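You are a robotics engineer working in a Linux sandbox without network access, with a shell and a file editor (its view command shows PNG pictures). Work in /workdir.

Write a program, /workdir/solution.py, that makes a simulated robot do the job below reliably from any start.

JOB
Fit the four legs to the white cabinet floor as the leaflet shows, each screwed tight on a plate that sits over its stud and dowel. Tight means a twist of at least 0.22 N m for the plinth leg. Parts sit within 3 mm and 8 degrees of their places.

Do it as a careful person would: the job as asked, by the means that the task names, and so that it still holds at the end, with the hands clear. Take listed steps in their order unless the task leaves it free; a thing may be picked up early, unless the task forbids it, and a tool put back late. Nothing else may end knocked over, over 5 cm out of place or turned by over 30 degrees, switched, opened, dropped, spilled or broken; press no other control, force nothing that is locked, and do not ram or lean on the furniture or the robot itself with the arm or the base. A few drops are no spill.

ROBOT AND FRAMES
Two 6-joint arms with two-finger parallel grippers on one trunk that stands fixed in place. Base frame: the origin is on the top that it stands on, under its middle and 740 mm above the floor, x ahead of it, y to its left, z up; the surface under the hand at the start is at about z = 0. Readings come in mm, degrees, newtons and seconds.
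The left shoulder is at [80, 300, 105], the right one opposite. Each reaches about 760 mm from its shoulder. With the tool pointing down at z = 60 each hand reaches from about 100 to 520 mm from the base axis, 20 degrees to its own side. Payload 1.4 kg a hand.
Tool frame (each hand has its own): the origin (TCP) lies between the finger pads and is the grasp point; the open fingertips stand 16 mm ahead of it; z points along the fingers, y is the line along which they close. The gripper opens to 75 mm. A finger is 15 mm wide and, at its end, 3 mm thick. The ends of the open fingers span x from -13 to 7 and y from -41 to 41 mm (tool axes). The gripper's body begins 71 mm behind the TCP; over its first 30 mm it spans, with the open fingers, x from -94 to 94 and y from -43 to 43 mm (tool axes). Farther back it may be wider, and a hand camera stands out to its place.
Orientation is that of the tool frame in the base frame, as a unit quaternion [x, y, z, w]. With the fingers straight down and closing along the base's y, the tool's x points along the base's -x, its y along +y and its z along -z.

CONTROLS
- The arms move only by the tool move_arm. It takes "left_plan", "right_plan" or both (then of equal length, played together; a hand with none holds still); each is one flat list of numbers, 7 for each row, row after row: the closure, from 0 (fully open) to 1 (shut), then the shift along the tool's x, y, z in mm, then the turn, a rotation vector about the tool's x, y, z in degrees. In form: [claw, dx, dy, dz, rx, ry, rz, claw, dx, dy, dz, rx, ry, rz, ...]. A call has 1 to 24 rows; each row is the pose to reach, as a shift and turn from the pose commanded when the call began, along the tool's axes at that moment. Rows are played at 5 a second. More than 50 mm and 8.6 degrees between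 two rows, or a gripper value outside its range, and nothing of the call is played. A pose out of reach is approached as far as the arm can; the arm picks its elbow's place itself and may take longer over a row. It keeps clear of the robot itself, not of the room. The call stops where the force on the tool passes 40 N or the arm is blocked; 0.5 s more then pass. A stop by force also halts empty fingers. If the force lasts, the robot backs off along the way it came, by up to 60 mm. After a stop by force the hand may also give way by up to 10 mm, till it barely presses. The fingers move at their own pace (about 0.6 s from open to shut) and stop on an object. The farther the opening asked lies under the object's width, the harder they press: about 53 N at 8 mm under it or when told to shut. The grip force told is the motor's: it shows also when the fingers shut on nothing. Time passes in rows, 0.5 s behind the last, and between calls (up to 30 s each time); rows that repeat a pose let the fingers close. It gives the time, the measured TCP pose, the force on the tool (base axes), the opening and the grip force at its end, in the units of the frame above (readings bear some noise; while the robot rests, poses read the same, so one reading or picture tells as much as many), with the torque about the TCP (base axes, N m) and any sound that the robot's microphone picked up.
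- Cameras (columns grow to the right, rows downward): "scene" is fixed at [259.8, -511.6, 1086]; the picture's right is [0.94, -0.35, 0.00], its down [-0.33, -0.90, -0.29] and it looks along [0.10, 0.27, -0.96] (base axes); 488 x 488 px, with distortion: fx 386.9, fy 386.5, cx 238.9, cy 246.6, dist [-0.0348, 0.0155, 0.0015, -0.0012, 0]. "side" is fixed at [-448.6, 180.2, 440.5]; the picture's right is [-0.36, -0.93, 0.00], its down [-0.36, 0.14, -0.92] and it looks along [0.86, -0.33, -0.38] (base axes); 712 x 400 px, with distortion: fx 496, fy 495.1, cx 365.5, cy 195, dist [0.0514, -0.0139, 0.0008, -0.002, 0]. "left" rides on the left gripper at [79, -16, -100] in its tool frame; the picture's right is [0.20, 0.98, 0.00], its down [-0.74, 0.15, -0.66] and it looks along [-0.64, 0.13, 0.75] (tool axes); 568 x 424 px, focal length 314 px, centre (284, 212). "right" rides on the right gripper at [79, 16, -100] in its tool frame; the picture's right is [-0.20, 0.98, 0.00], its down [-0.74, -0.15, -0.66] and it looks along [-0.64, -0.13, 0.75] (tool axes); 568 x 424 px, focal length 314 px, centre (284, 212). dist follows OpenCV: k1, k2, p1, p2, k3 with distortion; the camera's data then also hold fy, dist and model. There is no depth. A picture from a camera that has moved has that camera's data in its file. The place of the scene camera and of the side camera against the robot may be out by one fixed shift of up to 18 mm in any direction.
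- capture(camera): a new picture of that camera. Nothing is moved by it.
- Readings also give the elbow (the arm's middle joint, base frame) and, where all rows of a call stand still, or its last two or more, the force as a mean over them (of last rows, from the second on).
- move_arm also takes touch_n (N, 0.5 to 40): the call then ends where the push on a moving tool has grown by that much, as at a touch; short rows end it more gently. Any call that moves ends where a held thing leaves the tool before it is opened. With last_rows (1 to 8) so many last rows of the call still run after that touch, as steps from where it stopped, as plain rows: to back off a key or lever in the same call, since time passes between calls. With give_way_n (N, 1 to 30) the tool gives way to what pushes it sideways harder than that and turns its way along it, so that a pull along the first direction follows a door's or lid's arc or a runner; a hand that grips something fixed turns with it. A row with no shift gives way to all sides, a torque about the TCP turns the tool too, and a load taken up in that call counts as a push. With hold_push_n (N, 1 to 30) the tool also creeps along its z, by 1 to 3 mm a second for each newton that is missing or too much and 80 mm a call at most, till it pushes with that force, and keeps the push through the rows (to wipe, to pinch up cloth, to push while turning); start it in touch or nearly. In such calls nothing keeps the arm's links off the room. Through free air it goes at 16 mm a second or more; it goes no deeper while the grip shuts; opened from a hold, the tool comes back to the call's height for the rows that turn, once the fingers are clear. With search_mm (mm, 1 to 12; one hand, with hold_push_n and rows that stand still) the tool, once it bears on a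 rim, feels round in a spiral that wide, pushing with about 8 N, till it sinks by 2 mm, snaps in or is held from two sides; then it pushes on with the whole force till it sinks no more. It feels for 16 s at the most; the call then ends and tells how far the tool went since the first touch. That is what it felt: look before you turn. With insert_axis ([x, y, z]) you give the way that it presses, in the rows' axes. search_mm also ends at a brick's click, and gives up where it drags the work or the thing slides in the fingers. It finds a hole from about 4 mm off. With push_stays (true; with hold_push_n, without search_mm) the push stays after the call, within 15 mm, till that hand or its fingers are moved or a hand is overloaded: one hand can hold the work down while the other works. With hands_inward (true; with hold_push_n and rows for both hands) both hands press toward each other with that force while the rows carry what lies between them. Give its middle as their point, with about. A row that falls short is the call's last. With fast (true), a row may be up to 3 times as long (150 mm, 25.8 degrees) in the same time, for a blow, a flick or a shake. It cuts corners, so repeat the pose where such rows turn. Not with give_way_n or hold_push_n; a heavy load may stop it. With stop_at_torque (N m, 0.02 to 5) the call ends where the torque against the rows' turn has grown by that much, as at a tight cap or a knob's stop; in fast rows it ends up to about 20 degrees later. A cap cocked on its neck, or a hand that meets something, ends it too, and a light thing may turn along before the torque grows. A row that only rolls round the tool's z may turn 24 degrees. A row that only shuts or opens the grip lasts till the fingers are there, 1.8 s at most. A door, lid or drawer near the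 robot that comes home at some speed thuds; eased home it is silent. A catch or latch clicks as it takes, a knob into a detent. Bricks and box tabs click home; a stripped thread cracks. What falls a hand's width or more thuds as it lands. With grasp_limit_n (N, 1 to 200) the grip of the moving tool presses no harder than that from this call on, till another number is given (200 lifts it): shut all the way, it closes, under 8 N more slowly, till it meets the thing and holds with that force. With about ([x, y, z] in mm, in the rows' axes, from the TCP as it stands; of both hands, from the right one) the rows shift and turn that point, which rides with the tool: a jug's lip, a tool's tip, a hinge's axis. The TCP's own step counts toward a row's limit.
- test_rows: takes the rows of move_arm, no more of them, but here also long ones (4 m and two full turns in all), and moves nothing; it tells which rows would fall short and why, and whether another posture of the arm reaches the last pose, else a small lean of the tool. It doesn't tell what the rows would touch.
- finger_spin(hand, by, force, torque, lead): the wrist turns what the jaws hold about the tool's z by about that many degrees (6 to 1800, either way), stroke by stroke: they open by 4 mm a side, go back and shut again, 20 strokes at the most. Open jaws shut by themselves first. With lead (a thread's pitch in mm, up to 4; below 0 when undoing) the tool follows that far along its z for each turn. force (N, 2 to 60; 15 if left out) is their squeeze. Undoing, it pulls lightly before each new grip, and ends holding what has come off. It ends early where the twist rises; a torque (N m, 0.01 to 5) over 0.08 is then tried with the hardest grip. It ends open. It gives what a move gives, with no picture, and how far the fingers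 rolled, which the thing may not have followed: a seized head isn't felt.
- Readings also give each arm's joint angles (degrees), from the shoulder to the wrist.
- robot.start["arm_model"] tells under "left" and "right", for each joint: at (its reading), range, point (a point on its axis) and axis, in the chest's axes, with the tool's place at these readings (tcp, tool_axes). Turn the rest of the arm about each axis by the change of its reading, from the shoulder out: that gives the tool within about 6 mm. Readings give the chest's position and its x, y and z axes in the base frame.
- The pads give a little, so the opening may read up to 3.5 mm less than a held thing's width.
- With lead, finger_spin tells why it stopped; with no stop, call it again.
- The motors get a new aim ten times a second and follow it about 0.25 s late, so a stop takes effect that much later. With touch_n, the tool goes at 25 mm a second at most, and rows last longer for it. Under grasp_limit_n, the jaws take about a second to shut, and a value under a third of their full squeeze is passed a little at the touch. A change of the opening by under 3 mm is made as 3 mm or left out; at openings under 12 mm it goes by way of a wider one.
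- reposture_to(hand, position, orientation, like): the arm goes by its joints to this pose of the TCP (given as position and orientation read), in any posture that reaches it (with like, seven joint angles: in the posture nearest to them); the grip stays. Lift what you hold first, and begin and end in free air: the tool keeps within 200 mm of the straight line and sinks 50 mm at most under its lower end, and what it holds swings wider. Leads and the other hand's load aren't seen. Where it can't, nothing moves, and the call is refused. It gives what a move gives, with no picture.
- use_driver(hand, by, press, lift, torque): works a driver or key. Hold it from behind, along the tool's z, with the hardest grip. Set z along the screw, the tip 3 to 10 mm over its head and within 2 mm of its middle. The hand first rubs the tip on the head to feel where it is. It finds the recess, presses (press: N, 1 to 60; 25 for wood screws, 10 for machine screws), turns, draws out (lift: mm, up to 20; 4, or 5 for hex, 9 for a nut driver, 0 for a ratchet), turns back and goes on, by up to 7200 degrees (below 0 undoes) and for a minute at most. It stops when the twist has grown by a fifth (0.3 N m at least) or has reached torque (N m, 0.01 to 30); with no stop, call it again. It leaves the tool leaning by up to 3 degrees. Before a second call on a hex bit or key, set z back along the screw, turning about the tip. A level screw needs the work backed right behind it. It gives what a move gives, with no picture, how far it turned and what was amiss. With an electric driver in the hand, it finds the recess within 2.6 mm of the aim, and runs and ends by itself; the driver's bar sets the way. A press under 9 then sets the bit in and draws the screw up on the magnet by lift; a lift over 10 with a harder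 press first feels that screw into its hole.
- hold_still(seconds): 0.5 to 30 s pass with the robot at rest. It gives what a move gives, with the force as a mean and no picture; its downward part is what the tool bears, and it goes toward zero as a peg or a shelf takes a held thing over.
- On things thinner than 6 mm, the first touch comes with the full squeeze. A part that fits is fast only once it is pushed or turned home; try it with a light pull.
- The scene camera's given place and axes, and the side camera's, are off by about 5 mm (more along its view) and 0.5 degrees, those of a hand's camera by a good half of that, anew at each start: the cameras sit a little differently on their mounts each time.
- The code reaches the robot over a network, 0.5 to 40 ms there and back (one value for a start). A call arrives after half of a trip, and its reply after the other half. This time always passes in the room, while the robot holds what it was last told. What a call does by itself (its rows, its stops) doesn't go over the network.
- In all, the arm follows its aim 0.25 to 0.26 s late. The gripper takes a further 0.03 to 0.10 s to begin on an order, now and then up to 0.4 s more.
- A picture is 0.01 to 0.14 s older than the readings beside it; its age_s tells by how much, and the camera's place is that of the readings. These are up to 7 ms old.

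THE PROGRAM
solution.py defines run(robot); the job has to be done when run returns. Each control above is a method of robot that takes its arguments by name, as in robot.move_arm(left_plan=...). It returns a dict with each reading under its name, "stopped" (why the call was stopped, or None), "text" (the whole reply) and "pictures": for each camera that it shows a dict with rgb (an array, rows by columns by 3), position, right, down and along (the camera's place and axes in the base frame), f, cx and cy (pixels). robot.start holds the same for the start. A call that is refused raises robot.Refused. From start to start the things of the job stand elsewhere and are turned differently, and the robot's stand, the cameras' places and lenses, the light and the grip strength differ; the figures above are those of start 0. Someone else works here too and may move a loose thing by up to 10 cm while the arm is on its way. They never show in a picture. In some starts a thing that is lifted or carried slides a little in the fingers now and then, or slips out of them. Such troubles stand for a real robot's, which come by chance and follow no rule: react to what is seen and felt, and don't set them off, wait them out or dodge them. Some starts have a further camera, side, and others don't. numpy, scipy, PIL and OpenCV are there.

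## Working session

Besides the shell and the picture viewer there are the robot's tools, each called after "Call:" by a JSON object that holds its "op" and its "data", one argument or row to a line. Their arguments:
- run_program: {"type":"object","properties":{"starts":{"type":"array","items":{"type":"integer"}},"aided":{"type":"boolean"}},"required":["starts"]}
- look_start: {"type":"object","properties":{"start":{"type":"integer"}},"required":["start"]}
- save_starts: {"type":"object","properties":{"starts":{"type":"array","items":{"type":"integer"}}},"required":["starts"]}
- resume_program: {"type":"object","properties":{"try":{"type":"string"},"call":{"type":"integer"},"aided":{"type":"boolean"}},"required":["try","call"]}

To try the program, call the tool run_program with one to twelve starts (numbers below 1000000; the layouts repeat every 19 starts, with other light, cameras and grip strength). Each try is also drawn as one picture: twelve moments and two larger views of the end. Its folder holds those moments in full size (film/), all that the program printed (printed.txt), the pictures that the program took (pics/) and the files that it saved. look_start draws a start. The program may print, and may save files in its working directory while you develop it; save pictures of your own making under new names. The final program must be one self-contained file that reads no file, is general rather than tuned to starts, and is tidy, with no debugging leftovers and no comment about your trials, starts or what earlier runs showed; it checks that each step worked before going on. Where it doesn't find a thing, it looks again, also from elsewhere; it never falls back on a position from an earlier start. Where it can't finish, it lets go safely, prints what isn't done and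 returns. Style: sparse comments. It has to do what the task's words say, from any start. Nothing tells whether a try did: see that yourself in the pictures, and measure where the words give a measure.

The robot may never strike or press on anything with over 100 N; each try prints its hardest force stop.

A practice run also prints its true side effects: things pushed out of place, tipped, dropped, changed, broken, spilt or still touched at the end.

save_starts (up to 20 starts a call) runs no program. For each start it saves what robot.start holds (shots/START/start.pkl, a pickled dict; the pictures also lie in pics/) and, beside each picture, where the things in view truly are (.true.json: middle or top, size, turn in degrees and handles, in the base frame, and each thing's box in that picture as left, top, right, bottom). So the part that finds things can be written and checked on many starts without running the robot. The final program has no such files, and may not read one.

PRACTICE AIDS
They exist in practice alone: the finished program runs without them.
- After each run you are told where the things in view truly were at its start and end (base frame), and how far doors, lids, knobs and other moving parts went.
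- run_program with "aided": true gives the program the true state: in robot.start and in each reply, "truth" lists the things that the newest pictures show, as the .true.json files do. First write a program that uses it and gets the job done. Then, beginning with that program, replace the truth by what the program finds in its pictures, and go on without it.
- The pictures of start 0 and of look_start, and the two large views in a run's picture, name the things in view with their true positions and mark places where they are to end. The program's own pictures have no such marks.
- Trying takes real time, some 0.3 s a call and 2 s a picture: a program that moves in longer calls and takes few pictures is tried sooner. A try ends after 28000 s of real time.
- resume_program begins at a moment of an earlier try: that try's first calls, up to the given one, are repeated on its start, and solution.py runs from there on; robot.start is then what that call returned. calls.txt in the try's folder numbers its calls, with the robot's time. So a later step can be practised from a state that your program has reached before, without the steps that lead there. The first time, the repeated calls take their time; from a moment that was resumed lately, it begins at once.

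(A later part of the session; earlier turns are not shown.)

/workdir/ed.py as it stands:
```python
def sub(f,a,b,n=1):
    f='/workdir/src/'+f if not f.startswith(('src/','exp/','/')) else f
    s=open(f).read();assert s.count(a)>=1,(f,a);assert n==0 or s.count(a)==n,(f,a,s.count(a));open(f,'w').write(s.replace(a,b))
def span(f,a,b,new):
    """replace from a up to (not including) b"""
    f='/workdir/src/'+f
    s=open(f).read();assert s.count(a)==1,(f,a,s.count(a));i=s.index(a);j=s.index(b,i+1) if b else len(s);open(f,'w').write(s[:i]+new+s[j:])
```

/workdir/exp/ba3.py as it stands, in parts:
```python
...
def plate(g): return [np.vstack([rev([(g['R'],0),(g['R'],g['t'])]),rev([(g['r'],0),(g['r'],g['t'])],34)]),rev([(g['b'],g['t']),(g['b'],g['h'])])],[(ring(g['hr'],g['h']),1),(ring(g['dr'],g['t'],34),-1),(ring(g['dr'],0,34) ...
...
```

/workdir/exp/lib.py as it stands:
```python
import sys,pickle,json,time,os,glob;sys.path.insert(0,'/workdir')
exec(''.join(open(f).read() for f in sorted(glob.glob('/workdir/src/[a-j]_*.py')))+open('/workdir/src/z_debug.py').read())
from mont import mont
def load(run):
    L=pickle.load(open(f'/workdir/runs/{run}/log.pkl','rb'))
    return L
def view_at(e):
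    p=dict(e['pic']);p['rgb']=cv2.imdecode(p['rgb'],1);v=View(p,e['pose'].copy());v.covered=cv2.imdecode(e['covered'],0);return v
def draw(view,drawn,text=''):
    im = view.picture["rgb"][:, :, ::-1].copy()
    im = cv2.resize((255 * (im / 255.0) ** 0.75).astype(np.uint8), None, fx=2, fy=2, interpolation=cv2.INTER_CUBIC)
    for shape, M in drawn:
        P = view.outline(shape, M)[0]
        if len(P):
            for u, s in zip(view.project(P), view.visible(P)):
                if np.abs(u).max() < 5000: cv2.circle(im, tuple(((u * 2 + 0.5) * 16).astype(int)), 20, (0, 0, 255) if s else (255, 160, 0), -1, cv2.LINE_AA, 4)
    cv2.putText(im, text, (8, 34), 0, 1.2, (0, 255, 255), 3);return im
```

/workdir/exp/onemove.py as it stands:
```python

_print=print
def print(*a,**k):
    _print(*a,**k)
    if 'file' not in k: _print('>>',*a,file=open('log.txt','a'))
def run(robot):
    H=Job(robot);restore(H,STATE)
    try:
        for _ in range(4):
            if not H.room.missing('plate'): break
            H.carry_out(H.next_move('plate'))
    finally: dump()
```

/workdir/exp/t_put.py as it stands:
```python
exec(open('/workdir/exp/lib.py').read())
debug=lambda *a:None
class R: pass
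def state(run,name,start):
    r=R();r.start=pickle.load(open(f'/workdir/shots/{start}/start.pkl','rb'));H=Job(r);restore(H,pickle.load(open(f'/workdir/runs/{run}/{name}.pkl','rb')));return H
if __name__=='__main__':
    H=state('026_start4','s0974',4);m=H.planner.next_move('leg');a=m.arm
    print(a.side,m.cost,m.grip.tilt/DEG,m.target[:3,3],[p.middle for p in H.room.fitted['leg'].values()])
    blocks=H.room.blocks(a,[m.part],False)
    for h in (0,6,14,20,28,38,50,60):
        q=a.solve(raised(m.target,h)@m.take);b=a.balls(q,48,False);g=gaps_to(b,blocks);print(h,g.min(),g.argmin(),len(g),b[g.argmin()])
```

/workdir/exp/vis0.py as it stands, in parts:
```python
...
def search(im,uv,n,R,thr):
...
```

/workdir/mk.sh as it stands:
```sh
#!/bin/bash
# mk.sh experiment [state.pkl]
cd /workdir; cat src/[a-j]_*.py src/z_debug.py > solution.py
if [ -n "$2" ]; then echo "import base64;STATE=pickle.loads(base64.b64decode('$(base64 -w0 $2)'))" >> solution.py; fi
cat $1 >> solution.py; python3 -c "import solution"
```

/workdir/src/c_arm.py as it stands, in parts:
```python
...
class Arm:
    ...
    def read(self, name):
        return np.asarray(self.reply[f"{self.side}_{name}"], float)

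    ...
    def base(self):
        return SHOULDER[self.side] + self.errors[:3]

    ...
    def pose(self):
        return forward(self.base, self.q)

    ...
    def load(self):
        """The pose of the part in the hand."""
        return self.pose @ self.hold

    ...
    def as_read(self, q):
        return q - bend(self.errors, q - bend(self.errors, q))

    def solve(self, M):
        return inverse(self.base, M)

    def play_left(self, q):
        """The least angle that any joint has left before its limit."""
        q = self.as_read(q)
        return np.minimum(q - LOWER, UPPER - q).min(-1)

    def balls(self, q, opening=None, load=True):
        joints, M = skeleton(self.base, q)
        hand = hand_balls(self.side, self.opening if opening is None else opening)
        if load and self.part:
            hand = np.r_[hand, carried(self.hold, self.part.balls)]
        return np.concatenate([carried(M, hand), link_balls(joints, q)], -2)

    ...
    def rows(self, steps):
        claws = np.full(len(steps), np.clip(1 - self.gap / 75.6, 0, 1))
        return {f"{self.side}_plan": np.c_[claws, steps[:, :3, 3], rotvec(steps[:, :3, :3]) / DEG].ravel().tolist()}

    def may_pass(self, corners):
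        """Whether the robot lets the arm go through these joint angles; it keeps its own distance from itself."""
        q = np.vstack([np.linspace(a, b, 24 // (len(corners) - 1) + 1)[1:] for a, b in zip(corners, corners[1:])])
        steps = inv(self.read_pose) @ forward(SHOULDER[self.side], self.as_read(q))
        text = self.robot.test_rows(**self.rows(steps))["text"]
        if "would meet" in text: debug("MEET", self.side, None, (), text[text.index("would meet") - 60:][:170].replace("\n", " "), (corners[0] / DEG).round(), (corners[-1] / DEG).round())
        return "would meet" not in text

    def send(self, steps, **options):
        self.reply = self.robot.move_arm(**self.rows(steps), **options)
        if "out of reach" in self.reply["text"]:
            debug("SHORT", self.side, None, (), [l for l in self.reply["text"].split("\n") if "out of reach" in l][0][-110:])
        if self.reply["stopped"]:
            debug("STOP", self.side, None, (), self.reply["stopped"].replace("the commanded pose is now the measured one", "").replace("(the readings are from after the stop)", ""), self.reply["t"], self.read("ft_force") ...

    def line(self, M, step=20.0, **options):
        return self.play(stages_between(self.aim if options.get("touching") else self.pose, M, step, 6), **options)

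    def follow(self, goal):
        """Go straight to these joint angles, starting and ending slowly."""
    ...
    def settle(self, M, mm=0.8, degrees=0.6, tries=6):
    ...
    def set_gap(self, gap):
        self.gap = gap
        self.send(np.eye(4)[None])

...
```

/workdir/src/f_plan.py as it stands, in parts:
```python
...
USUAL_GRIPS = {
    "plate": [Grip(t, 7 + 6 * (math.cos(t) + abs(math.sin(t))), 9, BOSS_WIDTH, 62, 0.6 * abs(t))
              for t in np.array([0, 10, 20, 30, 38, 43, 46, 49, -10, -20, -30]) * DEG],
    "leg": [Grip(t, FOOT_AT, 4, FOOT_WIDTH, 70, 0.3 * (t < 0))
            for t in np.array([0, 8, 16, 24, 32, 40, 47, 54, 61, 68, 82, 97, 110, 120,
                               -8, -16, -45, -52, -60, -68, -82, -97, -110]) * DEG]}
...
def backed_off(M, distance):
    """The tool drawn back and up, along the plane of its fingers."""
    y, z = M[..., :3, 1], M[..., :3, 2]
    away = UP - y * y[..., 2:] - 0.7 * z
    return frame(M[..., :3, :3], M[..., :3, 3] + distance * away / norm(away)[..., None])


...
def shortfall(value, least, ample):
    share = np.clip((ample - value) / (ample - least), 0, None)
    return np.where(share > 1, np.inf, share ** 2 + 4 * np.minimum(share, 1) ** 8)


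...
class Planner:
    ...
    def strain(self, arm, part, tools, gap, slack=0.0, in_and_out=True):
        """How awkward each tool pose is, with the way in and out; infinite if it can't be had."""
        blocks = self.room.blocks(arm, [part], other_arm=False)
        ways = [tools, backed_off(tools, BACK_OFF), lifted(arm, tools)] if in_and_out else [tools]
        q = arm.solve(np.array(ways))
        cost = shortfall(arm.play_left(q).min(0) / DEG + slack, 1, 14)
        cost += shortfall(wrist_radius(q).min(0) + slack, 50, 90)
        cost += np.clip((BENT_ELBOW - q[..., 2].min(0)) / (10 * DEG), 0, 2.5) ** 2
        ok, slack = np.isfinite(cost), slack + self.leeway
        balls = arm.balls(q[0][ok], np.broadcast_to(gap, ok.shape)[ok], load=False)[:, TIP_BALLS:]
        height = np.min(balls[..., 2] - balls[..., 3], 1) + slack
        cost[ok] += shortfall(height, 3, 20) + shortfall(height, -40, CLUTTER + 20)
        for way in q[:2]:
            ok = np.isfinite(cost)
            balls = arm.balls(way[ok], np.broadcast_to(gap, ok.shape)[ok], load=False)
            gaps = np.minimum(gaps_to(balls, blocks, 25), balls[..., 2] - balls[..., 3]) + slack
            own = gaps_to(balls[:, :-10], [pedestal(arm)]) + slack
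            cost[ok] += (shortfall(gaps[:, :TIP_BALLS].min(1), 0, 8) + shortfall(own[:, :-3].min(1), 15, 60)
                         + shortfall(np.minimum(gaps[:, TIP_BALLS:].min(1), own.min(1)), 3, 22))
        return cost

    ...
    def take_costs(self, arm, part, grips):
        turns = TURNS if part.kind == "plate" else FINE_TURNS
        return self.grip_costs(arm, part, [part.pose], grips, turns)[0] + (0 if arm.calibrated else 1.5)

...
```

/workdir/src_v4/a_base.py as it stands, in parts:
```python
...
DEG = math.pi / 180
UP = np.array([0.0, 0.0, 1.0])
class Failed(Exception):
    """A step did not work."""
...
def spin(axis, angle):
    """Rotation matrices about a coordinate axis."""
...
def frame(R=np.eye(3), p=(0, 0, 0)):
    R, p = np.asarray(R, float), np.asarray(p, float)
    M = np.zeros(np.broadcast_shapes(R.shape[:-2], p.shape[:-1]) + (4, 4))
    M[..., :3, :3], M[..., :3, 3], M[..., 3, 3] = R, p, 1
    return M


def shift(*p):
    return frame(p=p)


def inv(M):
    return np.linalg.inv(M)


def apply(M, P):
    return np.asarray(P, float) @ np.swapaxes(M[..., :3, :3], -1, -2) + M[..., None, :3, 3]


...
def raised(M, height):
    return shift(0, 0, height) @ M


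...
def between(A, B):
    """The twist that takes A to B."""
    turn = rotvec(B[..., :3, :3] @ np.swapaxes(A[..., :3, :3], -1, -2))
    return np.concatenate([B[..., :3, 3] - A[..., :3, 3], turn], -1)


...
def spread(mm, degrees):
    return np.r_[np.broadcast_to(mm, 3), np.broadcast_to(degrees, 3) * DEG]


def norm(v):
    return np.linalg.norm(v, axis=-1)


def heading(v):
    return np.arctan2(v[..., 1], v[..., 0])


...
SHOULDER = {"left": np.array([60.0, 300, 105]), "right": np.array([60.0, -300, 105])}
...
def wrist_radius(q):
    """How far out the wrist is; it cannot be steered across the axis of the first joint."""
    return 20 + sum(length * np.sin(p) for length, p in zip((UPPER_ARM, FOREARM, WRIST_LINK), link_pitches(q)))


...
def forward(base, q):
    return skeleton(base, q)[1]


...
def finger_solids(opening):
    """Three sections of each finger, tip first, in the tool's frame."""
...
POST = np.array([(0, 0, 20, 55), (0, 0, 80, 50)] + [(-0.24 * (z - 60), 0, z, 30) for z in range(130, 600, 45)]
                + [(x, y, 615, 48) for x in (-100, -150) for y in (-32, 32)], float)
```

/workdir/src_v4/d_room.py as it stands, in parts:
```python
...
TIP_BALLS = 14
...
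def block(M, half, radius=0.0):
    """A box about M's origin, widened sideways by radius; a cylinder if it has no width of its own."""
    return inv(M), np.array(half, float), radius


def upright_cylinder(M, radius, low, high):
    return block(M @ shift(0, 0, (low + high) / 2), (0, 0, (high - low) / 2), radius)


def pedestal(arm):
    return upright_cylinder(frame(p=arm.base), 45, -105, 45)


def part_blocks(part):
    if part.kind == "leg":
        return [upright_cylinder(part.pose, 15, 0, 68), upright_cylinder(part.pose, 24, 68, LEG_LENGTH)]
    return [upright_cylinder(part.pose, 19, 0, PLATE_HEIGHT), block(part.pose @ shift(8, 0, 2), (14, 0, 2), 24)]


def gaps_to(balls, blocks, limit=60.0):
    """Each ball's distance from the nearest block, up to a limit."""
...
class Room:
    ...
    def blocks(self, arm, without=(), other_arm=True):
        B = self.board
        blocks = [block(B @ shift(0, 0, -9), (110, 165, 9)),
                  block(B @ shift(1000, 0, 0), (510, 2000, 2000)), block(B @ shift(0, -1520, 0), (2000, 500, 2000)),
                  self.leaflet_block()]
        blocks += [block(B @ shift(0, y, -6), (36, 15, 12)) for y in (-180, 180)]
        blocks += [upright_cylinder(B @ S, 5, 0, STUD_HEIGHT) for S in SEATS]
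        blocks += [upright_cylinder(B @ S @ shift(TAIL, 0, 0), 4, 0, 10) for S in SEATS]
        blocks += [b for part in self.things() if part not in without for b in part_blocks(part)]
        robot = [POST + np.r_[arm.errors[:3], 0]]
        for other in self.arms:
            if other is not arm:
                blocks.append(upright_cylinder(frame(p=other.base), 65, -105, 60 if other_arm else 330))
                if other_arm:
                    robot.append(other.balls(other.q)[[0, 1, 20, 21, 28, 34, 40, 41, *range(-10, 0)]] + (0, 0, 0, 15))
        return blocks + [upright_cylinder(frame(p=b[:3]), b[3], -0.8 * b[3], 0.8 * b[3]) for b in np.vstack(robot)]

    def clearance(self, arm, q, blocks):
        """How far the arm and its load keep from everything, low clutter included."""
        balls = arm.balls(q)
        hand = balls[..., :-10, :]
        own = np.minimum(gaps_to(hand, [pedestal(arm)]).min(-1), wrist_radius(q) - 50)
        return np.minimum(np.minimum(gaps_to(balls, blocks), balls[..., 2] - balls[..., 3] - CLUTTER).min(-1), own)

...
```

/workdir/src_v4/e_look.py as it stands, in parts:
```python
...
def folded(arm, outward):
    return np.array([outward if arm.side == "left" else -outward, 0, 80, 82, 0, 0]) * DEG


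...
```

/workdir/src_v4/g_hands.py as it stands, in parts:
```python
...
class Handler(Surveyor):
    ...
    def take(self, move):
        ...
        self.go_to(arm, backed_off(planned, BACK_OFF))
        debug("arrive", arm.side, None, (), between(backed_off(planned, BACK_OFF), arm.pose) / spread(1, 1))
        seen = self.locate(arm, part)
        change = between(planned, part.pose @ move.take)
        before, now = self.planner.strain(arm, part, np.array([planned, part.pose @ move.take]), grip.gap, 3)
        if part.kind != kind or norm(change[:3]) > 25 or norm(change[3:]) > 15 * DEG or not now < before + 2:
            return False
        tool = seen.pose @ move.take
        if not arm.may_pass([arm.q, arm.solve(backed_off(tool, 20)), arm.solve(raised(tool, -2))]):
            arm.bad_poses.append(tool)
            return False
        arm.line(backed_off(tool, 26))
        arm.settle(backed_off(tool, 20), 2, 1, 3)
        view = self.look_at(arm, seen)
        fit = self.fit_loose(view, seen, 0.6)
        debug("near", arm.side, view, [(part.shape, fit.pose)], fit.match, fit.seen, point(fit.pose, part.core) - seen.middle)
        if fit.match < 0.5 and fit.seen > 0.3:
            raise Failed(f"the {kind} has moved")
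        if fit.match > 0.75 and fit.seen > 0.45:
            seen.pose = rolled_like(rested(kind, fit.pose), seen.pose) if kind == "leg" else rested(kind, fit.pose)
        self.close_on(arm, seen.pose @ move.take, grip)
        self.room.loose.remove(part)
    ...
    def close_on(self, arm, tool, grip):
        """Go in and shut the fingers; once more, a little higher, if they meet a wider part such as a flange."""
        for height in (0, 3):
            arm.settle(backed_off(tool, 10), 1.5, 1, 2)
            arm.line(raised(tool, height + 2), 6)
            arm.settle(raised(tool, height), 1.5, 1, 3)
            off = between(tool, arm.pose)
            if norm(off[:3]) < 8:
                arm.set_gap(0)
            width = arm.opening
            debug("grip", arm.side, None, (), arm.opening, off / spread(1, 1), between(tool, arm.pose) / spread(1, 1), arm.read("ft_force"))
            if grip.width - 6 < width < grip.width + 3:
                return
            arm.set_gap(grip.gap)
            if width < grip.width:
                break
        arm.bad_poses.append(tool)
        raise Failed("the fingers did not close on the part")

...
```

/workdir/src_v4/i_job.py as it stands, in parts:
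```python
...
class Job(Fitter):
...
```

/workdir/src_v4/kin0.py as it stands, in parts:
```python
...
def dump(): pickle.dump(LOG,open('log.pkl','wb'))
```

View /workdir/v/a.png

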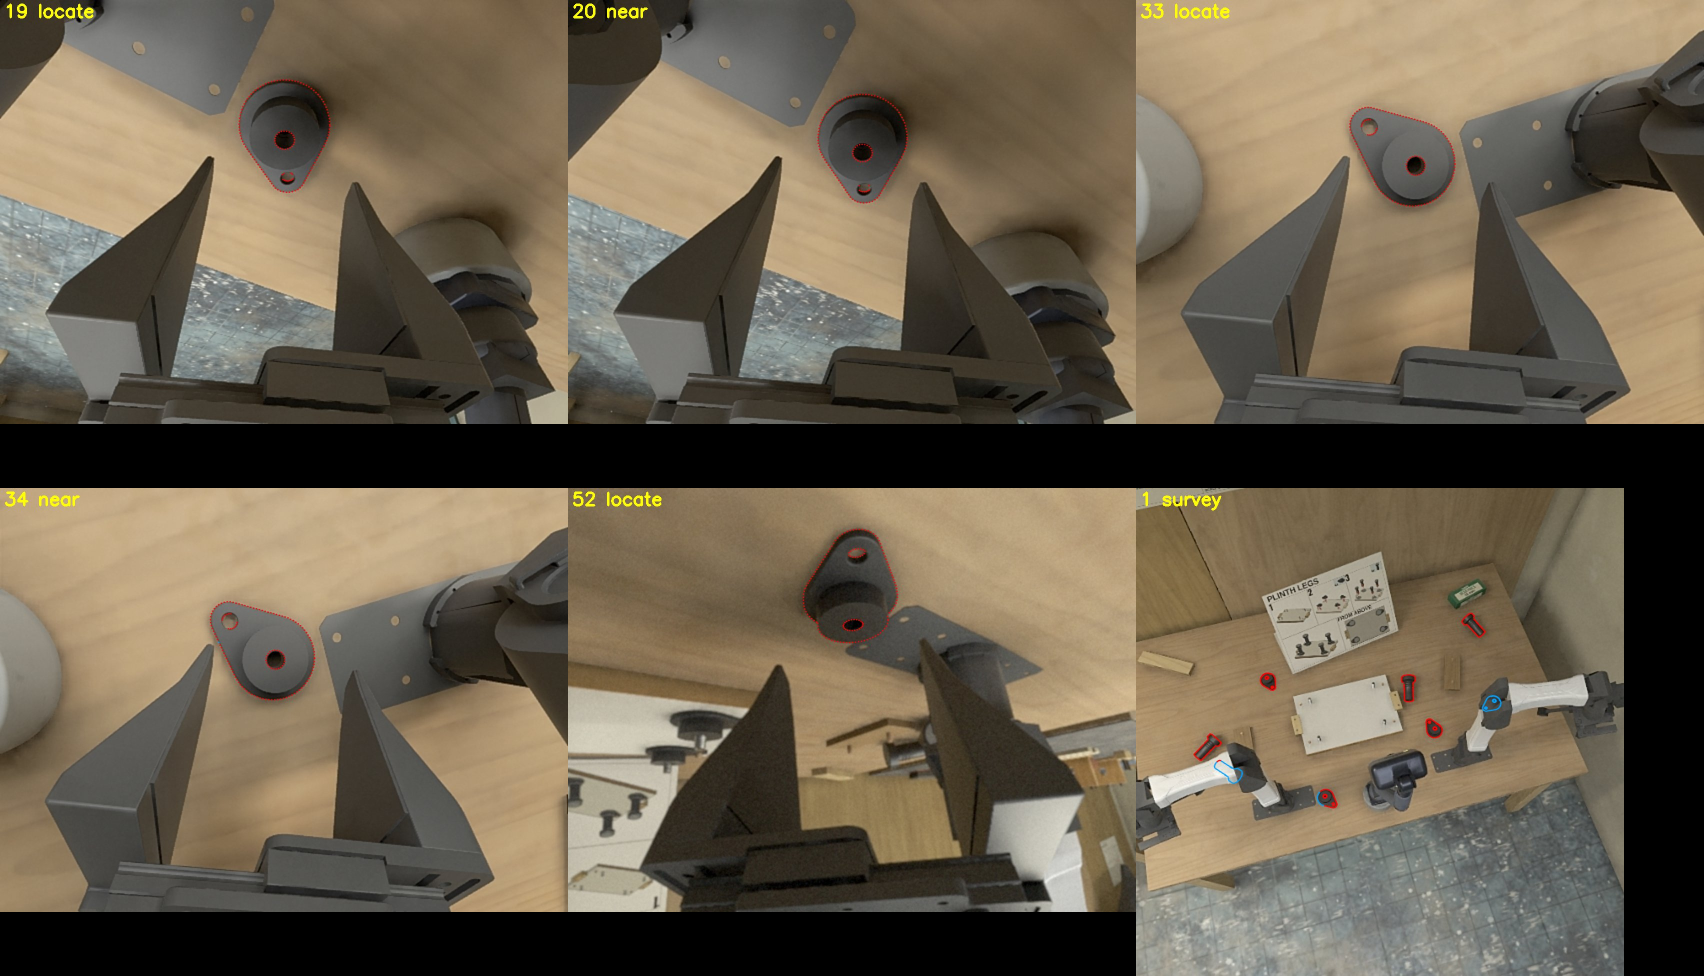

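```bash
cd /workdir && cat > exp/probe.py <<'E'

import re
def run(robot):
    H=Job(robot);a=H.arms[0];a.errors=np.zeros(18)
    a.follow(np.array([0,0,80,82,0,0])*DEG);a.follow(np.array([-80,-15,100,82,0,0])*DEG)
    a.set_gap(0)
    def probe(x,y,R):
        zs=np.r_[150,np.arange(100,14,-4)]
        M=frame(R,np.c_[np.full(len(zs),x),np.full(len(zs),y),zs])
        t=robot.test_rows(**a.rows(inv(a.read_pose)@M))['text']
        m=re.search(r"\(row (\d+): ([^;]*); short by ([\d.]+)",t)
        if not m: return '  -'
        z=zs[int(m[1])-1]+float(m[3])
        return '%3d'%z if 'body' in m[2] else ' ?%s'%m[1][-1]
    # slanted side of the fingers towards -y, straight side towards the arm's base
    R=spin(2,-math.pi/2)@spin(1,math.pi)
    xs=np.arange(-10,140,10)
    print('     ',*['%3d'%x for x in xs])
    for y in (170,180,185,190,195,200,210): print('y',y,*[probe(x,y,R) for x in xs])
    R=spin(2,math.pi)@spin(1,math.pi)
    for R,name in ((spin(2,-math.pi/2-1.5)@spin(1,math.pi),'straight side to +x'),(spin(2,-math.pi/2+1.5)@spin(1,math.pi),'straight side to -x')):
        print(name)
        for y in (180,190,200,210,220): print('y',y,*[probe(x,y,R) for x in xs])
    R=spin(2,-math.pi/2-1.5)@spin(1,math.pi)
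    print('post');xs=np.arange(-30,100,10);print('     ',*['%3d'%x for x in xs])
    for y in (110,90,80,70,60,50): print('y%3d'%y,*[probe(x,y,spin(2,-math.pi/2+1.5)@spin(1,math.pi)@spin(0,0.5)) for x in xs])
E
./mk.sh exp/probe.py
```

```text
(no output)
```

Call:
{"op": "run_program", "data": {
  "starts": [4]
}}

```text
start 4: the program ran to its end; ended at 18 s after 336 calls; force stops 0; side effects: none; picture: runs/036_start4/film.png
truly, at the start (base frame, mm): leg plate middle [33.0, 162.0, 9.0], turned -146.0 degrees; leg plate middle [501.0, 267.0, 9.0], turned -162.0 degrees; leg plate middle [213.0, -462.0, 9.0], turned 112.0 degrees; leg plate middle [181.0, -239.0, 9.0], turned 11.0 degrees; plinth leg middle [303.0, 509.0, 21.0], turned 122.0 degrees; plinth leg middle [208.0, 455.0, 20.0], turned 113.0 degrees; plinth leg middle [338.0, -198.0, 20.0], turned -101.0 degrees; plinth leg middle [524.0, -507.0, 20.0], turned -85.0 degrees; leg stand middle [367.0, -369.0, 13.0], turned -109.0 degrees; leg stand middle [279.0, 389.0, 13.0], turned -91.0 degrees; leaflet middle [642.0, -9.0, 133.0], turned -79.0 degrees; brad box middle [670.0, -530.0, 18.0], turned -73.0 degrees; pine offcut middle [670.0, 610.0, 10.0], turned -121.0 degrees
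truly, at the end (base frame, mm): leg plate middle [33.0, 162.0, 9.0], turned -146.0 degrees; leg plate middle [501.0, 267.0, 9.0], turned -162.0 degrees; leg plate middle [213.0, -462.0, 9.0], turned 112.0 degrees; leg plate middle [181.0, -239.0, 9.0], turned 11.0 degrees; plinth leg middle [303.0, 509.0, 21.0], turned 122.0 degrees; plinth leg middle [208.0, 455.0, 20.0], turned 113.0 degrees; plinth leg middle [338.0, -198.0, 20.0], turned -101.0 degrees; plinth leg middle [524.0, -507.0, 20.0], turned -85.0 degrees; leg stand middle [367.0, -369.0, 13.0], turned -109.0 degrees; leg stand middle [279.0, 389.0, 13.0], turned -91.0 degrees; leaflet middle [642.0, -9.0, 133.0], turned -79.0 degrees; brad box middle [670.0, -530.0, 18.0], turned -73.0 degrees
      -10   0  10  20  30  40  50  60  70  80  90 100 110 120 130
y 170   -   -   -   -  31  52  67  75  79  79  76  72  67  62  52
y 180   -   -   -   -  44  63  77  84  87  87  84  80  74  69  60
y 185   -   -   -  22  50  74  81  87  95  93  87  83  78  72  63
y 190   -   -   -  29  72  74  83  92 100  99  91  86  82  76  66
y 195   -   -   -  44  74  75  85  99 106 105  96  89  85  79  69
y 200   -   -  26  61  74  76  87 105 111 109 102  94  87  81  72
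y 210   -   -  ?1  ?1  ?1  ?1  ?1  ?1  ?1  ?1  ?1  ?1  ?1  84  75
straight side to +x
y 180   -   -   -   -  27  ?1  ?1  ?1  ?1  ?1  ?1  ?1  ?1  ?1  ?1
y 190   -   -   -  ?1  ?1  ?1  ?1  ?1  ?1  ?1  ?1  ?1  ?1  ?1  ?1
y 200   -   -  ?1  ?1  ?1  ?1  ?1  ?1  ?1  ?1  ?1  ?1  ?1  ?1  ?1
y 210  27  ?1  ?1  ?1  ?1  ?1  ?1  ?1  ?1  ?1  ?1  ?1  ?1  ?1  ?1
y 220  ?1  ?1  ?1  ?1  ?1  ?1  ?1  ?1  ?1  ?1  ?1  ?1  ?1  ?1  ?1
straight side to -x
y 180  ?1  ?1  ?1  ?1  ?1  ?1  ?1  ?1  ?1  ?1  34   -   -   -   -
y 190  ?1  ?1  ?1  ?1  ?1  ?1  ?1  ?1  ?1  ?1  ?1  ?1   -   -   -
y 200  ?1  ?1  ?1  ?1  ?1  ?1  ?1  ?1  ?1  ?1  ?1  ?1  ?1   -   -
y 210  ?1  ?1  ?1  ?1  ?1  ?1  ?1  ?1  ?1  ?1  ?1  ?1  ?1  ?1   -
y 220  ?1  ?1  ?1  ?1  ?1  ?1  ?1  ?1  ?1  ?1  ?1  ?1  ?1  ?1  ?1
post
      -30 -20 -10   0  10  20  30  40  50  60  70  80  90
y110   -   -   -   -   -   -   -   -   -   -   -   -   -
y 90   -   -   -   -   -   -   -   -   -   -   -   -   -
y 80   -   -   -   -   -   -   -   -   -   -   -   -   -
y 70   -   -   -   -   -   -   -   -   -   -   -   -   -
y 60   -  62  63  63  63  62   -   -   -   -   -   -   -
y 50  64  64  64  64  64  65  64  63   -   -   -   -   -
```

```bash
cd /workdir && cat > exp/probe.py <<'E'

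import re
def run(robot):
    H=Job(robot);rng=np.random.default_rng(1);out=[]
    for a in H.arms: a.errors=np.zeros(18)
    for a in H.arms:
        s=np.sign(a.base[1]);o=[b for b in H.arms if b is not a][0]
        o.follow(np.r_[o.q[0],folded(o,0)[1:]]);o.follow(folded(o,100))
        a.gap=62
        a.follow(np.r_[a.q[0],folded(a,0)[1:]]);a.follow(np.array([-50*s,-15,90,82,0,0])*DEG)
        n=0
        while n<650:
            p=np.array([rng.uniform(-20,170),rng.uniform(-230,230),18.])
            if rng.random()<.6: p[1]=rng.choice([-1,1])*rng.uniform(150,260)
            R=spin(2,rng.uniform(0,2*math.pi))@spin(1,math.pi-rng.uniform(-35,50)*DEG)
            zs=np.r_[200,np.arange(130,17,-8)]
            M=frame(R,np.c_[np.full(len(zs),p[0]),np.full(len(zs),p[1]),zs])
            q=a.solve(M)
            if a.play_left(q).min()<2*DEG or wrist_radius(q).min()<50 or np.ptp(q[:,5])>2: continue
            n+=1
            M=np.r_[forward(a.base,np.linspace(a.q,q[0],7)[1:-1]),M]
            try: t=robot.test_rows(**a.rows(inv(a.read_pose)@M))['text']
            except robot.Refused: continue
            m=re.search(r"\(row (\d+): ([^;]*); short by ([\d.]+)",t)
            out.append((a.side,M,m and (int(m[1])-1,m[2],float(m[3])),o.q))
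    pickle.dump(out,open('probe.pkl','wb'))
E
./mk.sh exp/probe.py
```

```text
(no output)
```

Call:
{"op": "resume_program", "data": {
  "try": "036_start4",
  "call": 1
}}

```text
start 4: the program ran to its end; ended at 73 s after 1308 calls; force stops 0; side effects: none; picture: runs/037_start4/film.png
truly, at the start (base frame, mm): leg plate middle [33.0, 162.0, 9.0], turned -146.0 degrees; leg plate middle [501.0, 267.0, 9.0], turned -162.0 degrees; leg plate middle [213.0, -462.0, 9.0], turned 112.0 degrees; leg plate middle [181.0, -239.0, 9.0], turned 11.0 degrees; plinth leg middle [303.0, 509.0, 21.0], turned 122.0 degrees; plinth leg middle [208.0, 455.0, 20.0], turned 113.0 degrees; plinth leg middle [338.0, -198.0, 20.0], turned -101.0 degrees; plinth leg middle [524.0, -507.0, 20.0], turned -85.0 degrees; leg stand middle [367.0, -369.0, 13.0], turned -109.0 degrees; leg stand middle [279.0, 389.0, 13.0], turned -91.0 degrees; leaflet middle [642.0, -9.0, 133.0], turned -79.0 degrees; brad box middle [670.0, -530.0, 18.0], turned -73.0 degrees; pine offcut middle [670.0, 610.0, 10.0], turned -121.0 degrees
truly, at the end (base frame, mm): leg plate middle [33.0, 162.0, 9.0], turned -146.0 degrees; leg plate middle [501.0, 267.0, 9.0], turned -162.0 degrees; leg plate middle [213.0, -462.0, 9.0], turned 112.0 degrees; leg plate middle [181.0, -239.0, 9.0], turned 11.0 degrees; plinth leg middle [303.0, 509.0, 21.0], turned 122.0 degrees; plinth leg middle [208.0, 455.0, 20.0], turned 113.0 degrees; plinth leg middle [338.0, -198.0, 20.0], turned -101.0 degrees; plinth leg middle [524.0, -507.0, 20.0], turned -85.0 degrees; leg stand middle [279.0, 389.0, 13.0], turned -91.0 degrees; leg stand middle [367.0, -369.0, 13.0], turned -109.0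 degrees
```

```bash
cd /workdir && cat > exp/t_probe.py <<'E'
exec(open('/workdir/exp/t_put.py').read().split("if __name__")[0])
import collections
D=pickle.load(open('/workdir/runs/037_start4/probe.pkl','rb'))
H=state('035_start213','s0114',4)
for a in H.arms: a.errors=np.zeros(18)
A={a.side:a for a in H.arms}
print(collections.Counter((r and r[1]) for _,_,r,_ in D))
hit,free=[],[]
for side,M,r,oq in D:
    a=A[side]
    if r is None: free.append((side,M[-1]))
    elif r[0]>=7 and 'body' in r[1]: hit.append((side,raised(M[r[0]],r[2])))
print(len(hit),len(free))
def parts(side,M):
    a=A[side];q=a.solve(M);b=a.balls(q,62,False);o=A['left' if side=='right' else 'right']
    G={'box':gaps_to(b[:-10],[block(shift(60,y,29),(38,102,29)) for y in (300,-300)],99),
       'ped':gaps_to(b[:-10],[pedestal(a)],99),
       'oped':gaps_to(b,[upright_cylinder(frame(p=o.base),65,-105,60)],99),
       'post':gaps_to(b,[upright_cylinder(frame(p=c[:3]), c[3], -0.8 * c[3], 0.8 * c[3]) for c in POST],99)}
    return b,G
if __name__=='__main__':
  for name,L in (('hit',hit),('free',free)):
    R=[]
    for side,M in L:
        b,G=parts(side,M);k=min(G,key=lambda k:G[k].min());R.append((k,G[k].min(),G[k].argmin(),b[G[k].argmin()],side,M))
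    for k in ('box','ped','oped','post'):
        g=np.array([r[1] for r in R if r[0]==k])
        if len(g): print(name,k,len(g),np.percentile(g,[0,5,25,50,75,95,100]))
    if name=='hit':
        for r in sorted(R,key=lambda r:-r[1])[:22]:
            a=A[r[4]];q=a.solve(r[5]);print('  ',r[0],round(float(r[1])),r[2],r[3].round(),r[4],(q/DEG).round(),'local',(spin(2,-q[0])@(r[3][:3]-a.base)).round())
E
python3 exp/t_probe.py
```

```text
Counter({"the arm would meet the robot's body": 908, None: 381, 'the arm would meet the other arm': 7, 'joint 6 at its end (1 is at the shoulder)': 4})
651 381
hit box 159 [-6.69 -5.54  2.21  3.38  6.12 11.77 22.94]
hit ped 161 [-13.86 -10.88  -5.01   4.42  11.07  19.37  24.89]
hit oped 62 [-9.28 -8.   -6.08 -3.53 -0.39  2.94  6.37]
hit post 269 [-38.09 -19.   -17.5  -11.4   -5.     0.53   7.14]
   ped 25 41 [ 48. 305. 194.  19.] left [-73. -49. 132.  72.   2.   4.] local [ -8. -10.  89.]
   ped 25 41 [  54. -304.  194.   19.] right [ 45. -49. 132.  72.  -4.  -9.] local [-7.  1. 89.]
   ped 25 41 [ 60. 306. 194.  19.] left [-68. -49. 132.  72.   5.  11.] local [-5.  2. 89.]
   box 23 29 [ 65. 174.  77.   8.] left [-97. -24. 149.  48. -32. 103.] local [125.  20. -28.]
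   ped 23 41 [ 53. 283. 192.  19.] left [-90. -39. 132.  69.   2.   6.] local [17. -6. 87.]
   ped 22 41 [  51. -321.  191.   19.] right [ 30. -53. 132.  75.  -9. -18.] local [-19. -13.  86.]
   ped 21 41 [ 44. 303. 190.  19.] left [-110.  -46.  133.   70.    0.    1.] local [  3. -16.  85.]
   ped 20 41 [  57. -288.  189.   19.] right [ 34. -47. 132.  69.  -2.  -3.] local [ 5. 12. 84.]
   ped 20 41 [ 36. 301. 189.  19.] left [-80. -50. 133.  71.  -1.  -3.] local [ -5. -23.  84.]
   ped 19 41 [ 58. 276. 188.  19.] left [-61. -39. 132.  67.   1.   2.] local [ 20. -14.  83.]
   box 19 29 [ 29. 177.  75.   8.] left [-112.  -23.  149.   47.  -29.  104.] local [126.  17. -30.]
   ped 18 41 [  84. -221.  116.   19.] right [ 84. -39. 144.  40. -17. -23.] local [ 81. -16.  11.]
   ped 18 41 [ 38. 279. 187.  19.] left [-29. -49. 134.  73.  -3.  -6.] local [ -9. -29.  82.]
   box 18 27 [ 116. -203.   77.    8.] right [ 42. -31. 153.  50. -28. 106.] local [107.  35. -28.]
   ped 18 41 [  63. -284.  187.   19.] right [ 50. -46. 132.  66.  -3.  -6.] local [14.  8. 82.]
   ped 18 41 [  71. -293.  187.   19.] right [106. -47. 133.  70.  -8. -17.] local [  4. -13.  82.]
   ped 18 41 [ 38. 294. 187.  19.] left [-96. -46. 133.  68.  -1.  -2.] local [  9. -21.  82.]
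   ped 17 41 [  76. -295.  186.   19.] right [ 55. -45. 133.  67.  -7. -15.] local [ 13. -10.  81.]
   ped 17 41 [  57. -272.  186.   19.] right [ 92. -38. 132.  65.  -3.  -8.] local [29.  2. 81.]
   ped 17 41 [  54. -274.  186.   19.] right [ 76. -39. 133.  66.  -1.  -3.] local [24. 13. 81.]
   box 17 19 [105. 178.  62.   5.] right [  93.   34.   88.   48.   31. -109.] local [475. -69. -43.]
   ped 16 41 [  66. -220.  117.   19.] right [ 93. -34. 143.  40. -10. -17.] local [ 80. -10.  12.]
free box 145 [-6.19  0.46  9.78 16.07 33.06 50.09 70.52]
free ped 1 [15.93 15.93 15.93 15.93 15.93 15.93 15.93]
free oped 2 [22.83 22.86 22.98 23.14 23.3  23.43 23.46]
free post 233 [-24.72 -14.07   1.19  11.39  34.66  63.19  77.66]
```

```bash
cd /workdir && cat > exp/t_probe2.py <<'E'
__name__='x';exec(open('/workdir/exp/t_probe.py').read())
B=np.array([parts(s,M)[0] for s,M in free+hit])
H_=B[:,:44].reshape(-1,4)
for z in range(0,260,15):
    s=H_[(H_[:,2]>=z)&(H_[:,2]<z+15)]
    if len(s)<3: continue
    c=np.array([-0.24*max(z+7-60,0),0]) if z>110 else np.zeros(2)
    r=norm(s[:,:2]-c)-s[:,3];print(z,len(s),np.sort(r)[:6].round())
print('box outliers')
for side,M in hit:
    b,G=parts(side,M);k=min(G,key=lambda k:G[k].min())
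    if k=='box' and G[k].min()>9:
        i=G[k].argmin();P=np.vstack([apply(M,S) for S in finger_solids(62)])
        print(round(float(G[k].min())),i,b[i].round(),{k:int(v.min()) for k,v in G.items()},(A[side].solve(M)/DEG).round())
E
python3 exp/t_probe2.py
```

```text
Counter({"the arm would meet the robot's body": 908, None: 381, 'the arm would meet the other arm': 7, 'joint 6 at its end (1 is at the shoulder)': 4})
651 381
0 2254 [61. 62. 62. 63. 65. 65.]
15 2256 [58. 59. 59. 59. 59. 60.]
30 2988 [56. 56. 56. 56. 56. 56.]
45 2843 [34. 34. 35. 36. 38. 38.]
60 3818 [30. 30. 31. 32. 32. 32.]
75 3847 [27. 28. 30. 30. 30. 30.]
90 4594 [20. 21. 22. 22. 22. 22.]
105 4814 [14. 15. 15. 15. 17. 17.]
120 4584 [14. 16. 19. 20. 22. 23.]
135 3326 [19. 20. 21. 24. 24. 24.]
150 2315 [18. 18. 19. 19. 22. 23.]
165 2343 [17. 19. 19. 22. 23. 25.]
180 2236 [14. 15. 15. 18. 21. 23.]
195 1249 [16. 23. 26. 28. 28. 31.]
210 932 [17. 26. 30. 31. 34. 34.]
225 558 [20. 32. 40. 40. 41. 43.]
240 265 [28. 36. 38. 43. 46. 52.]
255 70 [17. 47. 50. 53. 54. 61.]
box outliers
9 1 [  69. -188.   63.    2.] {'box': 9, 'ped': 99, 'oped': 40, 'post': 44} [-82.  20. 101.  14.  11.  11.]
23 29 [ 65. 174.  77.   8.] {'box': 22, 'ped': 72, 'oped': 99, 'post': 38} [-97. -24. 149.  48. -32. 103.]
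12 19 [  85. -182.   65.    5.] {'box': 12, 'ped': 99, 'oped': 21, 'post': 58} [-81.  32.  89.  32.   9.  16.]
13 3 [  58. -183.   59.    2.] {'box': 12, 'ped': 99, 'oped': 38, 'post': 65} [-81.  23.  99.  18.  21.  23.]
19 29 [ 29. 177.  75.   8.] {'box': 19, 'ped': 73, 'oped': 99, 'post': 20} [-112.  -23.  149.   47.  -29.  104.]
9 3 [  68. -189.   65.    2.] {'box': 9, 'ped': 99, 'oped': 36, 'post': 13} [-85.  19. 101.  17.   1.   1.]
10 2 [  72. -187.   63.    2.] {'box': 9, 'ped': 99, 'oped': 37, 'post': 51} [-82.  25.  92.  38.  34.  49.]
10 14 [ 45. 188.  73.   8.] {'box': 9, 'ped': 26, 'oped': 99, 'post': 70} [-123.  -47.  152.   53.  -20.  -39.]
11 2 [  82. -185.   50.    2.] {'box': 10, 'ped': 99, 'oped': 33, 'post': 16} [-88.  20. 102.  20.  13.  16.]
14 12 [ 55. 180.  55.   4.] {'box': 13, 'ped': 99, 'oped': 19, 'post': 32} [ 85.  31.  87.  35.  -6. -12.]
9 9 [  51. -187.   66.    4.] {'box': 9, 'ped': 26, 'oped': 99, 'post': 68} [117. -45. 148.  57.  16.  38.]
18 27 [ 116. -203.   77.    8.] {'box': 17, 'ped': 49, 'oped': 99, 'post': 74} [ 42. -31. 153.  50. -28. 106.]
11 5 [  54. -184.   60.    3.] {'box': 10, 'ped': 12, 'oped': 99, 'post': 79} [116. -48. 147.  59.  14.  32.]
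17 19 [105. 178.  62.   5.] {'box': 16, 'ped': 99, 'oped': 24, 'post': 23} [  93.   34.   88.   48.   31. -109.]
12 2 [ 68. 184.  60.   2.] {'box': 11, 'ped': 99, 'oped': 48, 'post': 53} [ 80.  19. 107.   8. -18. -17.]
12 3 [ 78. 184.  58.   2.] {'box': 11, 'ped': 99, 'oped': 47, 'post': 63} [ 77.  29.  88.  46. -46. -67.]
```

```bash
cd /workdir && python3 - <<'E'
from ed import *
span('d_room.py','''        robot = [POST + np.r_[arm.errors[:3], 0]]''','''    def clearance(self''','''        robot = [POST + np.r_[arm.errors[:3], 0]]
        blocks.append(footing(arm.base, 4))
        for other in self.arms:
            if other is not arm:
                offset = arm.errors[:3] - other.errors[:3]
                blocks += [footing(other.base + offset, 13),
                           upright_cylinder(frame(p=other.base + offset), 65, -105, 60 if other_arm else 330)]
                if other_arm:
                    robot.append(other.balls(other.q)[[0, 1, 20, 21, 28, 34, 40, 41, *range(-10, 0)]] + (*offset, 15))
        return blocks + [upright_cylinder(frame(p=b[:3]), b[3], -0.8 * b[3], 0.8 * b[3]) for b in np.vstack(robot)]

''')
sub('d_room.py','''def part_blocks(part):''','''def footing(shoulder, margin):
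    """The room that an arm's base takes up: all that is over its mounting plate."""
    return block(frame(p=shoulder - 105 * UP), (38, 102, 58 + margin), margin)


def part_blocks(part):''')
span('c_arm.py','''    def may_pass(self, corners):''','''    def send(self''','''    def may_pass(self, corners, strictly=False):
        """Whether the robot lets the arm go through these joint angles. It keeps its distance from itself
        by its readings; strictly, the true angles must pass as well."""
        q = np.vstack([np.linspace(a, b, 24 // (len(corners) - 1) + 1)[1:] for a, b in zip(corners, corners[1:])])
        for way in [self.as_read(q)] + [q] * strictly:
            text = self.robot.test_rows(**self.rows(inv(self.read_pose) @ forward(SHOULDER[self.side], way)))["text"]
            if "would meet" in text:
                debug("MEET", self.side, None, (), way is q, text[text.index("would meet") - 18:][:70].replace("\\n", " "), (corners[0] / DEG).round(), (corners[-1] / DEG).round())
                return False
        return True

''')
sub('g_hands.py','''arm.solve(raised(tool, -2))]):''','''arm.solve(raised(tool, -2))], True):''')
sub('g_hands.py','''        arm.line(backed_off(tool, 26))
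        arm.settle(backed_off(tool, 20), 2, 1, 3)
''','''        if not (arm.line(backed_off(tool, 26)) and arm.settle(backed_off(tool, 20), 2, 1, 3)):
            arm.bad_poses.append(tool)
            raise Failed(f"the hand was held up on its way to the {kind}")
''')
span('g_hands.py','''            arm.settle(backed_off(tool, 10), 1.5, 1, 2)''','''            width = arm.opening''','''            if not (arm.settle(backed_off(tool, 10), 1.5, 1, 2) and arm.line(raised(tool, height + 2), 6)
                    and arm.settle(raised(tool, height), 1.5, 1, 3)):
                break
            debug("grip at", arm.side, None, (), between(tool, arm.pose) / spread(1, 1))
            arm.set_gap(0)
''')
sub('g_hands.py','arm.opening, off / spread(1, 1), between','arm.opening, between')
sub('f_plan.py','''            own = gaps_to(balls[:, :-10], [pedestal(arm)]) + slack
            cost[ok] += (shortfall(gaps[:, :TIP_BALLS].min(1), 0, 8) + shortfall(own[:, :-3].min(1), 15, 60)
                         + shortfall(np.minimum(gaps[:, TIP_BALLS:].min(1), own.min(1)), 3, 22))''','''            own = gaps_to(balls[:, :-10], [pedestal(arm)]) + slack
            cost[ok] += (shortfall(gaps[:, :TIP_BALLS].min(1), 0, 8) + shortfall(gaps[:, TIP_BALLS:].min(1), 3, 22)
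                         + shortfall(own[:, :-3].min(1), 15, 60) + shortfall(own[:, -3:].min(1), 12, 35))''')
E
cat > exp/t_213b.py <<'E'
exec(open('/workdir/exp/t_put.py').read().split("if __name__")[0])
for name in ('s0114','s0351'):
    H=state('035_start213',name,4)
    for a in H.arms: a.bad_poses=[]
    p=min(H.room.loose,key=lambda p:norm(p.middle-(55,170,9)));print(p.pose[:3,3],heading(p.pose[:3,0])/DEG)
    for lee in (0,3,6):
        H.planner.leeway=lee
        for a in H.arms:
            c=H.planner.take_costs(a,p,USUAL_GRIPS['plate']);print(lee,a.side,np.isfinite(c).sum(),[(round(c.flat[i],1),round(USUAL_GRIPS['plate'][i//24].tilt/DEG),i%24*15) for i in np.argsort(c.ravel())[:4]])
E
python3 exp/t_213b.py | sed 's/np.float64//g;s/np.int64//g'
```

```text
[ 53.51 167.63   0.  ] -145.7349365290095
0 left 11 [((0.8), 0, (75)), ((0.8), -20, (90)), ((0.8), -30, (90)), ((1.5), -10, (90))]
0 right 2 [((8.1), 46, (255)), ((8.3), 49, (255)), ((inf), -30, (120)), ((inf), -30, (135))]
3 left 17 [((0.5), 0, (75)), ((0.6), -20, (90)), ((0.7), -30, (90)), ((0.8), -10, (90))]
3 right 3 [((3.4), 46, (255)), ((3.6), 49, (255)), ((4.4), 43, (255)), ((inf), -30, (120))]
6 left 23 [((0.4), 0, (75)), ((0.5), -20, (90)), ((0.6), -10, (90)), ((0.6), -30, (90))]
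6 right 6 [((2.6), 46, (255)), ((2.8), 49, (255)), ((2.9), 43, (255)), ((4.9), 38, (255))]
[ 53.19 166.86   0.  ] -145.71512759219027
0 left 12 [((0.7), 0, (75)), ((0.7), -20, (90)), ((0.9), -30, (90)), ((1.2), -10, (90))]
0 right 4 [((4.9), 43, (255)), ((5.1), 46, (255)), ((5.4), 38, (255)), ((6.4), 49, (255))]
3 left 17 [((0.5), 0, (75)), ((0.6), -20, (90)), ((0.7), -30, (90)), ((0.7), -10, (90))]
3 right 7 [((2.2), 43, (255)), ((2.3), 38, (255)), ((2.3), 46, (255)), ((2.7), 49, (270))]
6 left 24 [((0.4), 0, (75)), ((0.5), -20, (90)), ((0.5), -10, (90)), ((0.6), -30, (90))]
6 right 10 [((1.2), 38, (255)), ((1.3), 43, (255)), ((1.4), 46, (255)), ((1.5), 49, (270))]
```

```bash
cd /workdir && grep -E "^[0-9]+ 10[5-8]\.[0-9] s" runs/035_start213/calls.txt; ./mk.sh exp/onemove.py runs/035_start213/s0106.pkl; ls exp | tr '\n' ' '; grep -B3 -A3 "not where" runs/035_start212/log.txt runs/035_start214/log.txt | grep -E "MOVE|locate|>>" | cut -d/ -f2- | cut -c1-170
```

```text
98 105.6 s move_arm
99 106.6 s hold_still
100 106.6 s capture
101 106.8 s test_rows
102 108.3 s move_arm
E.pkl E2.pkl ba1.py ba2.py ba3.py chk.py e1.py e2.py e3.py e4.py e5.py e6.py e7.py e8.py e9.py fg.py fg2.py full.py kc.py kc2.py kc3.py lib.py onemove.py plates.py post.py probe.py rect.py retight.py stock.py stress.py t_204.py t_213.py t_213b.py t_block.py t_cal.py t_elbow.py t_fall.py t_fall2.py t_fallen.py t_far.py t_far2.py t_foot.py t_leaf.py t_legdim.py t_loc.py t_loc2.py t_miss.py t_one.py t_over.py t_plan.py t_probe.py t_probe2.py t_put.py t_rel.py t_scene.py t_self.py t_self2.py t_self3.py t_self4.py t_snap.py t_stud.py vis0.py 035_start212/log.txt- MOVE left plate [393.  62.   9.] cost 3.1 tilt 0 h 13 seat 1 [414. 218.  18.] t 101.80
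035_start212/log.txt-18 locate left plate 0.06 1.00 [ 0.95 -0.09 -0.02] [ 1.   -0.02]
035_start212/log.txt:>> Trying again: the plate is not where it was seen.
035_start212/log.txt- MOVE left plate [431. 112.   9.] cost 3.2 tilt 0 h 13 seat 2 [271. 443.  18.] t 121.30
035_start212/log.txt- MOVE left leg [344. 739.  20.] cost 11.0 tilt 110 h 77 seat None [321. 335.  33.] t 720.60
035_start212/log.txt-78 locate left leg 0.31 0.72 [-0.83 -1.7   3.97] [ 0.06 21.53]
035_start212/log.txt:>> Trying again: the leg is not where it was seen.
035_start212/log.txt- MOVE left leg [344. 739.  20.] cost 12.8 tilt 97 h 77 seat None [246. 384.  33.] t 1195.80
035_start212/log.txt-131 locate left leg 0.31 0.77 [ 3.79 -2.67  2.46] [ 0.13 17.07]
035_start212/log.txt:>> Trying again: the leg is not where it was seen.
035_start212/log.txt- MOVE right leg [ 697. -194.   11.] cost 28.9 tilt -80 h 50 seat None [246. 384.  33.] t 1368.70
035_start212/log.txt-157 locate right leg 0.41 0.82 [ 0.96 -5.84 13.81] [ 0.17 17.45]
035_start212/log.txt:>> Trying again: the leg is not where it was seen.
035_start212/log.txt- MOVE left leg [344. 739.  20.] cost 13.6 tilt -100 h 38 seat None [423. 399.  33.] t 1395.30
035_start214/log.txt- MOVE right leg [ 75. -75.  16.] cost 12.4 tilt 122 h 38 seat None [340. -54.  33.] t 1002.20
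035_start214/log.txt-107 locate right leg 0.74 1.00 [ 1.81 13.91  6.54] [ 0.18 14.7 ]
035_start214/log.txt:>> Trying again: the leg is not where it was seen.
```

Call:
{"op": "resume_program", "data": {
  "try": "035_start213",
  "call": 100
}}

```text
start 213: the program ran to its end; ended at 257 s after 151 calls; force stops 0; side effects: none; picture: runs/038_start213/film.png
truly, at the start (base frame, mm): leg plate middle [33.0, 162.0, 9.0], turned -146.0 degrees; leg plate middle [501.0, 267.0, 9.0], turned -162.0 degrees; leg plate middle [213.0, -462.0, 9.0], turned 112.0 degrees; leg plate middle [181.0, -239.0, 9.0], turned 11.0 degrees; plinth leg middle [303.0, 509.0, 21.0], turned 122.0 degrees; plinth leg middle [208.0, 455.0, 20.0], turned 113.0 degrees; plinth leg middle [338.0, -198.0, 20.0], turned -101.0 degrees; plinth leg middle [524.0, -507.0, 20.0], turned -85.0 degrees; leg stand middle [367.0, -369.0, 13.0], turned -109.0 degrees; leg stand middle [279.0, 389.0, 13.0], turned -91.0 degrees; leaflet middle [642.0, -9.0, 133.0], turned -79.0 degrees; brad box middle [670.0, -530.0, 18.0], turned -73.0 degrees; pine offcut middle [670.0, 610.0, 10.0], turned -121.0 degrees
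truly, at the end (base frame, mm): leg plate middle [33.0, 162.0, 9.0], turned -146.0 degrees; leg plate middle [376.0, 152.0, 27.0], turned 90.0 degrees; leg plate middle [233.0, -92.0, 27.0], turned -90.0 degrees; leg plate middle [377.0, -92.0, 27.0], turned -91.0 degrees; plinth leg middle [303.0, 509.0, 21.0], turned 122.0 degrees; plinth leg middle [208.0, 455.0, 20.0], turned 113.0 degrees; plinth leg middle [338.0, -198.0, 20.0], turned -101.0 degrees; plinth leg middle [524.0, -507.0, 20.0], turned -85.0 degrees; leg stand middle [367.0, -369.0, 13.0], turned -109.0 degrees; leg stand middle [279.0, 389.0, 13.0], turned -91.0 degrees; leaflet middle [642.0, -9.0, 133.0], turned -79.0 degrees
```

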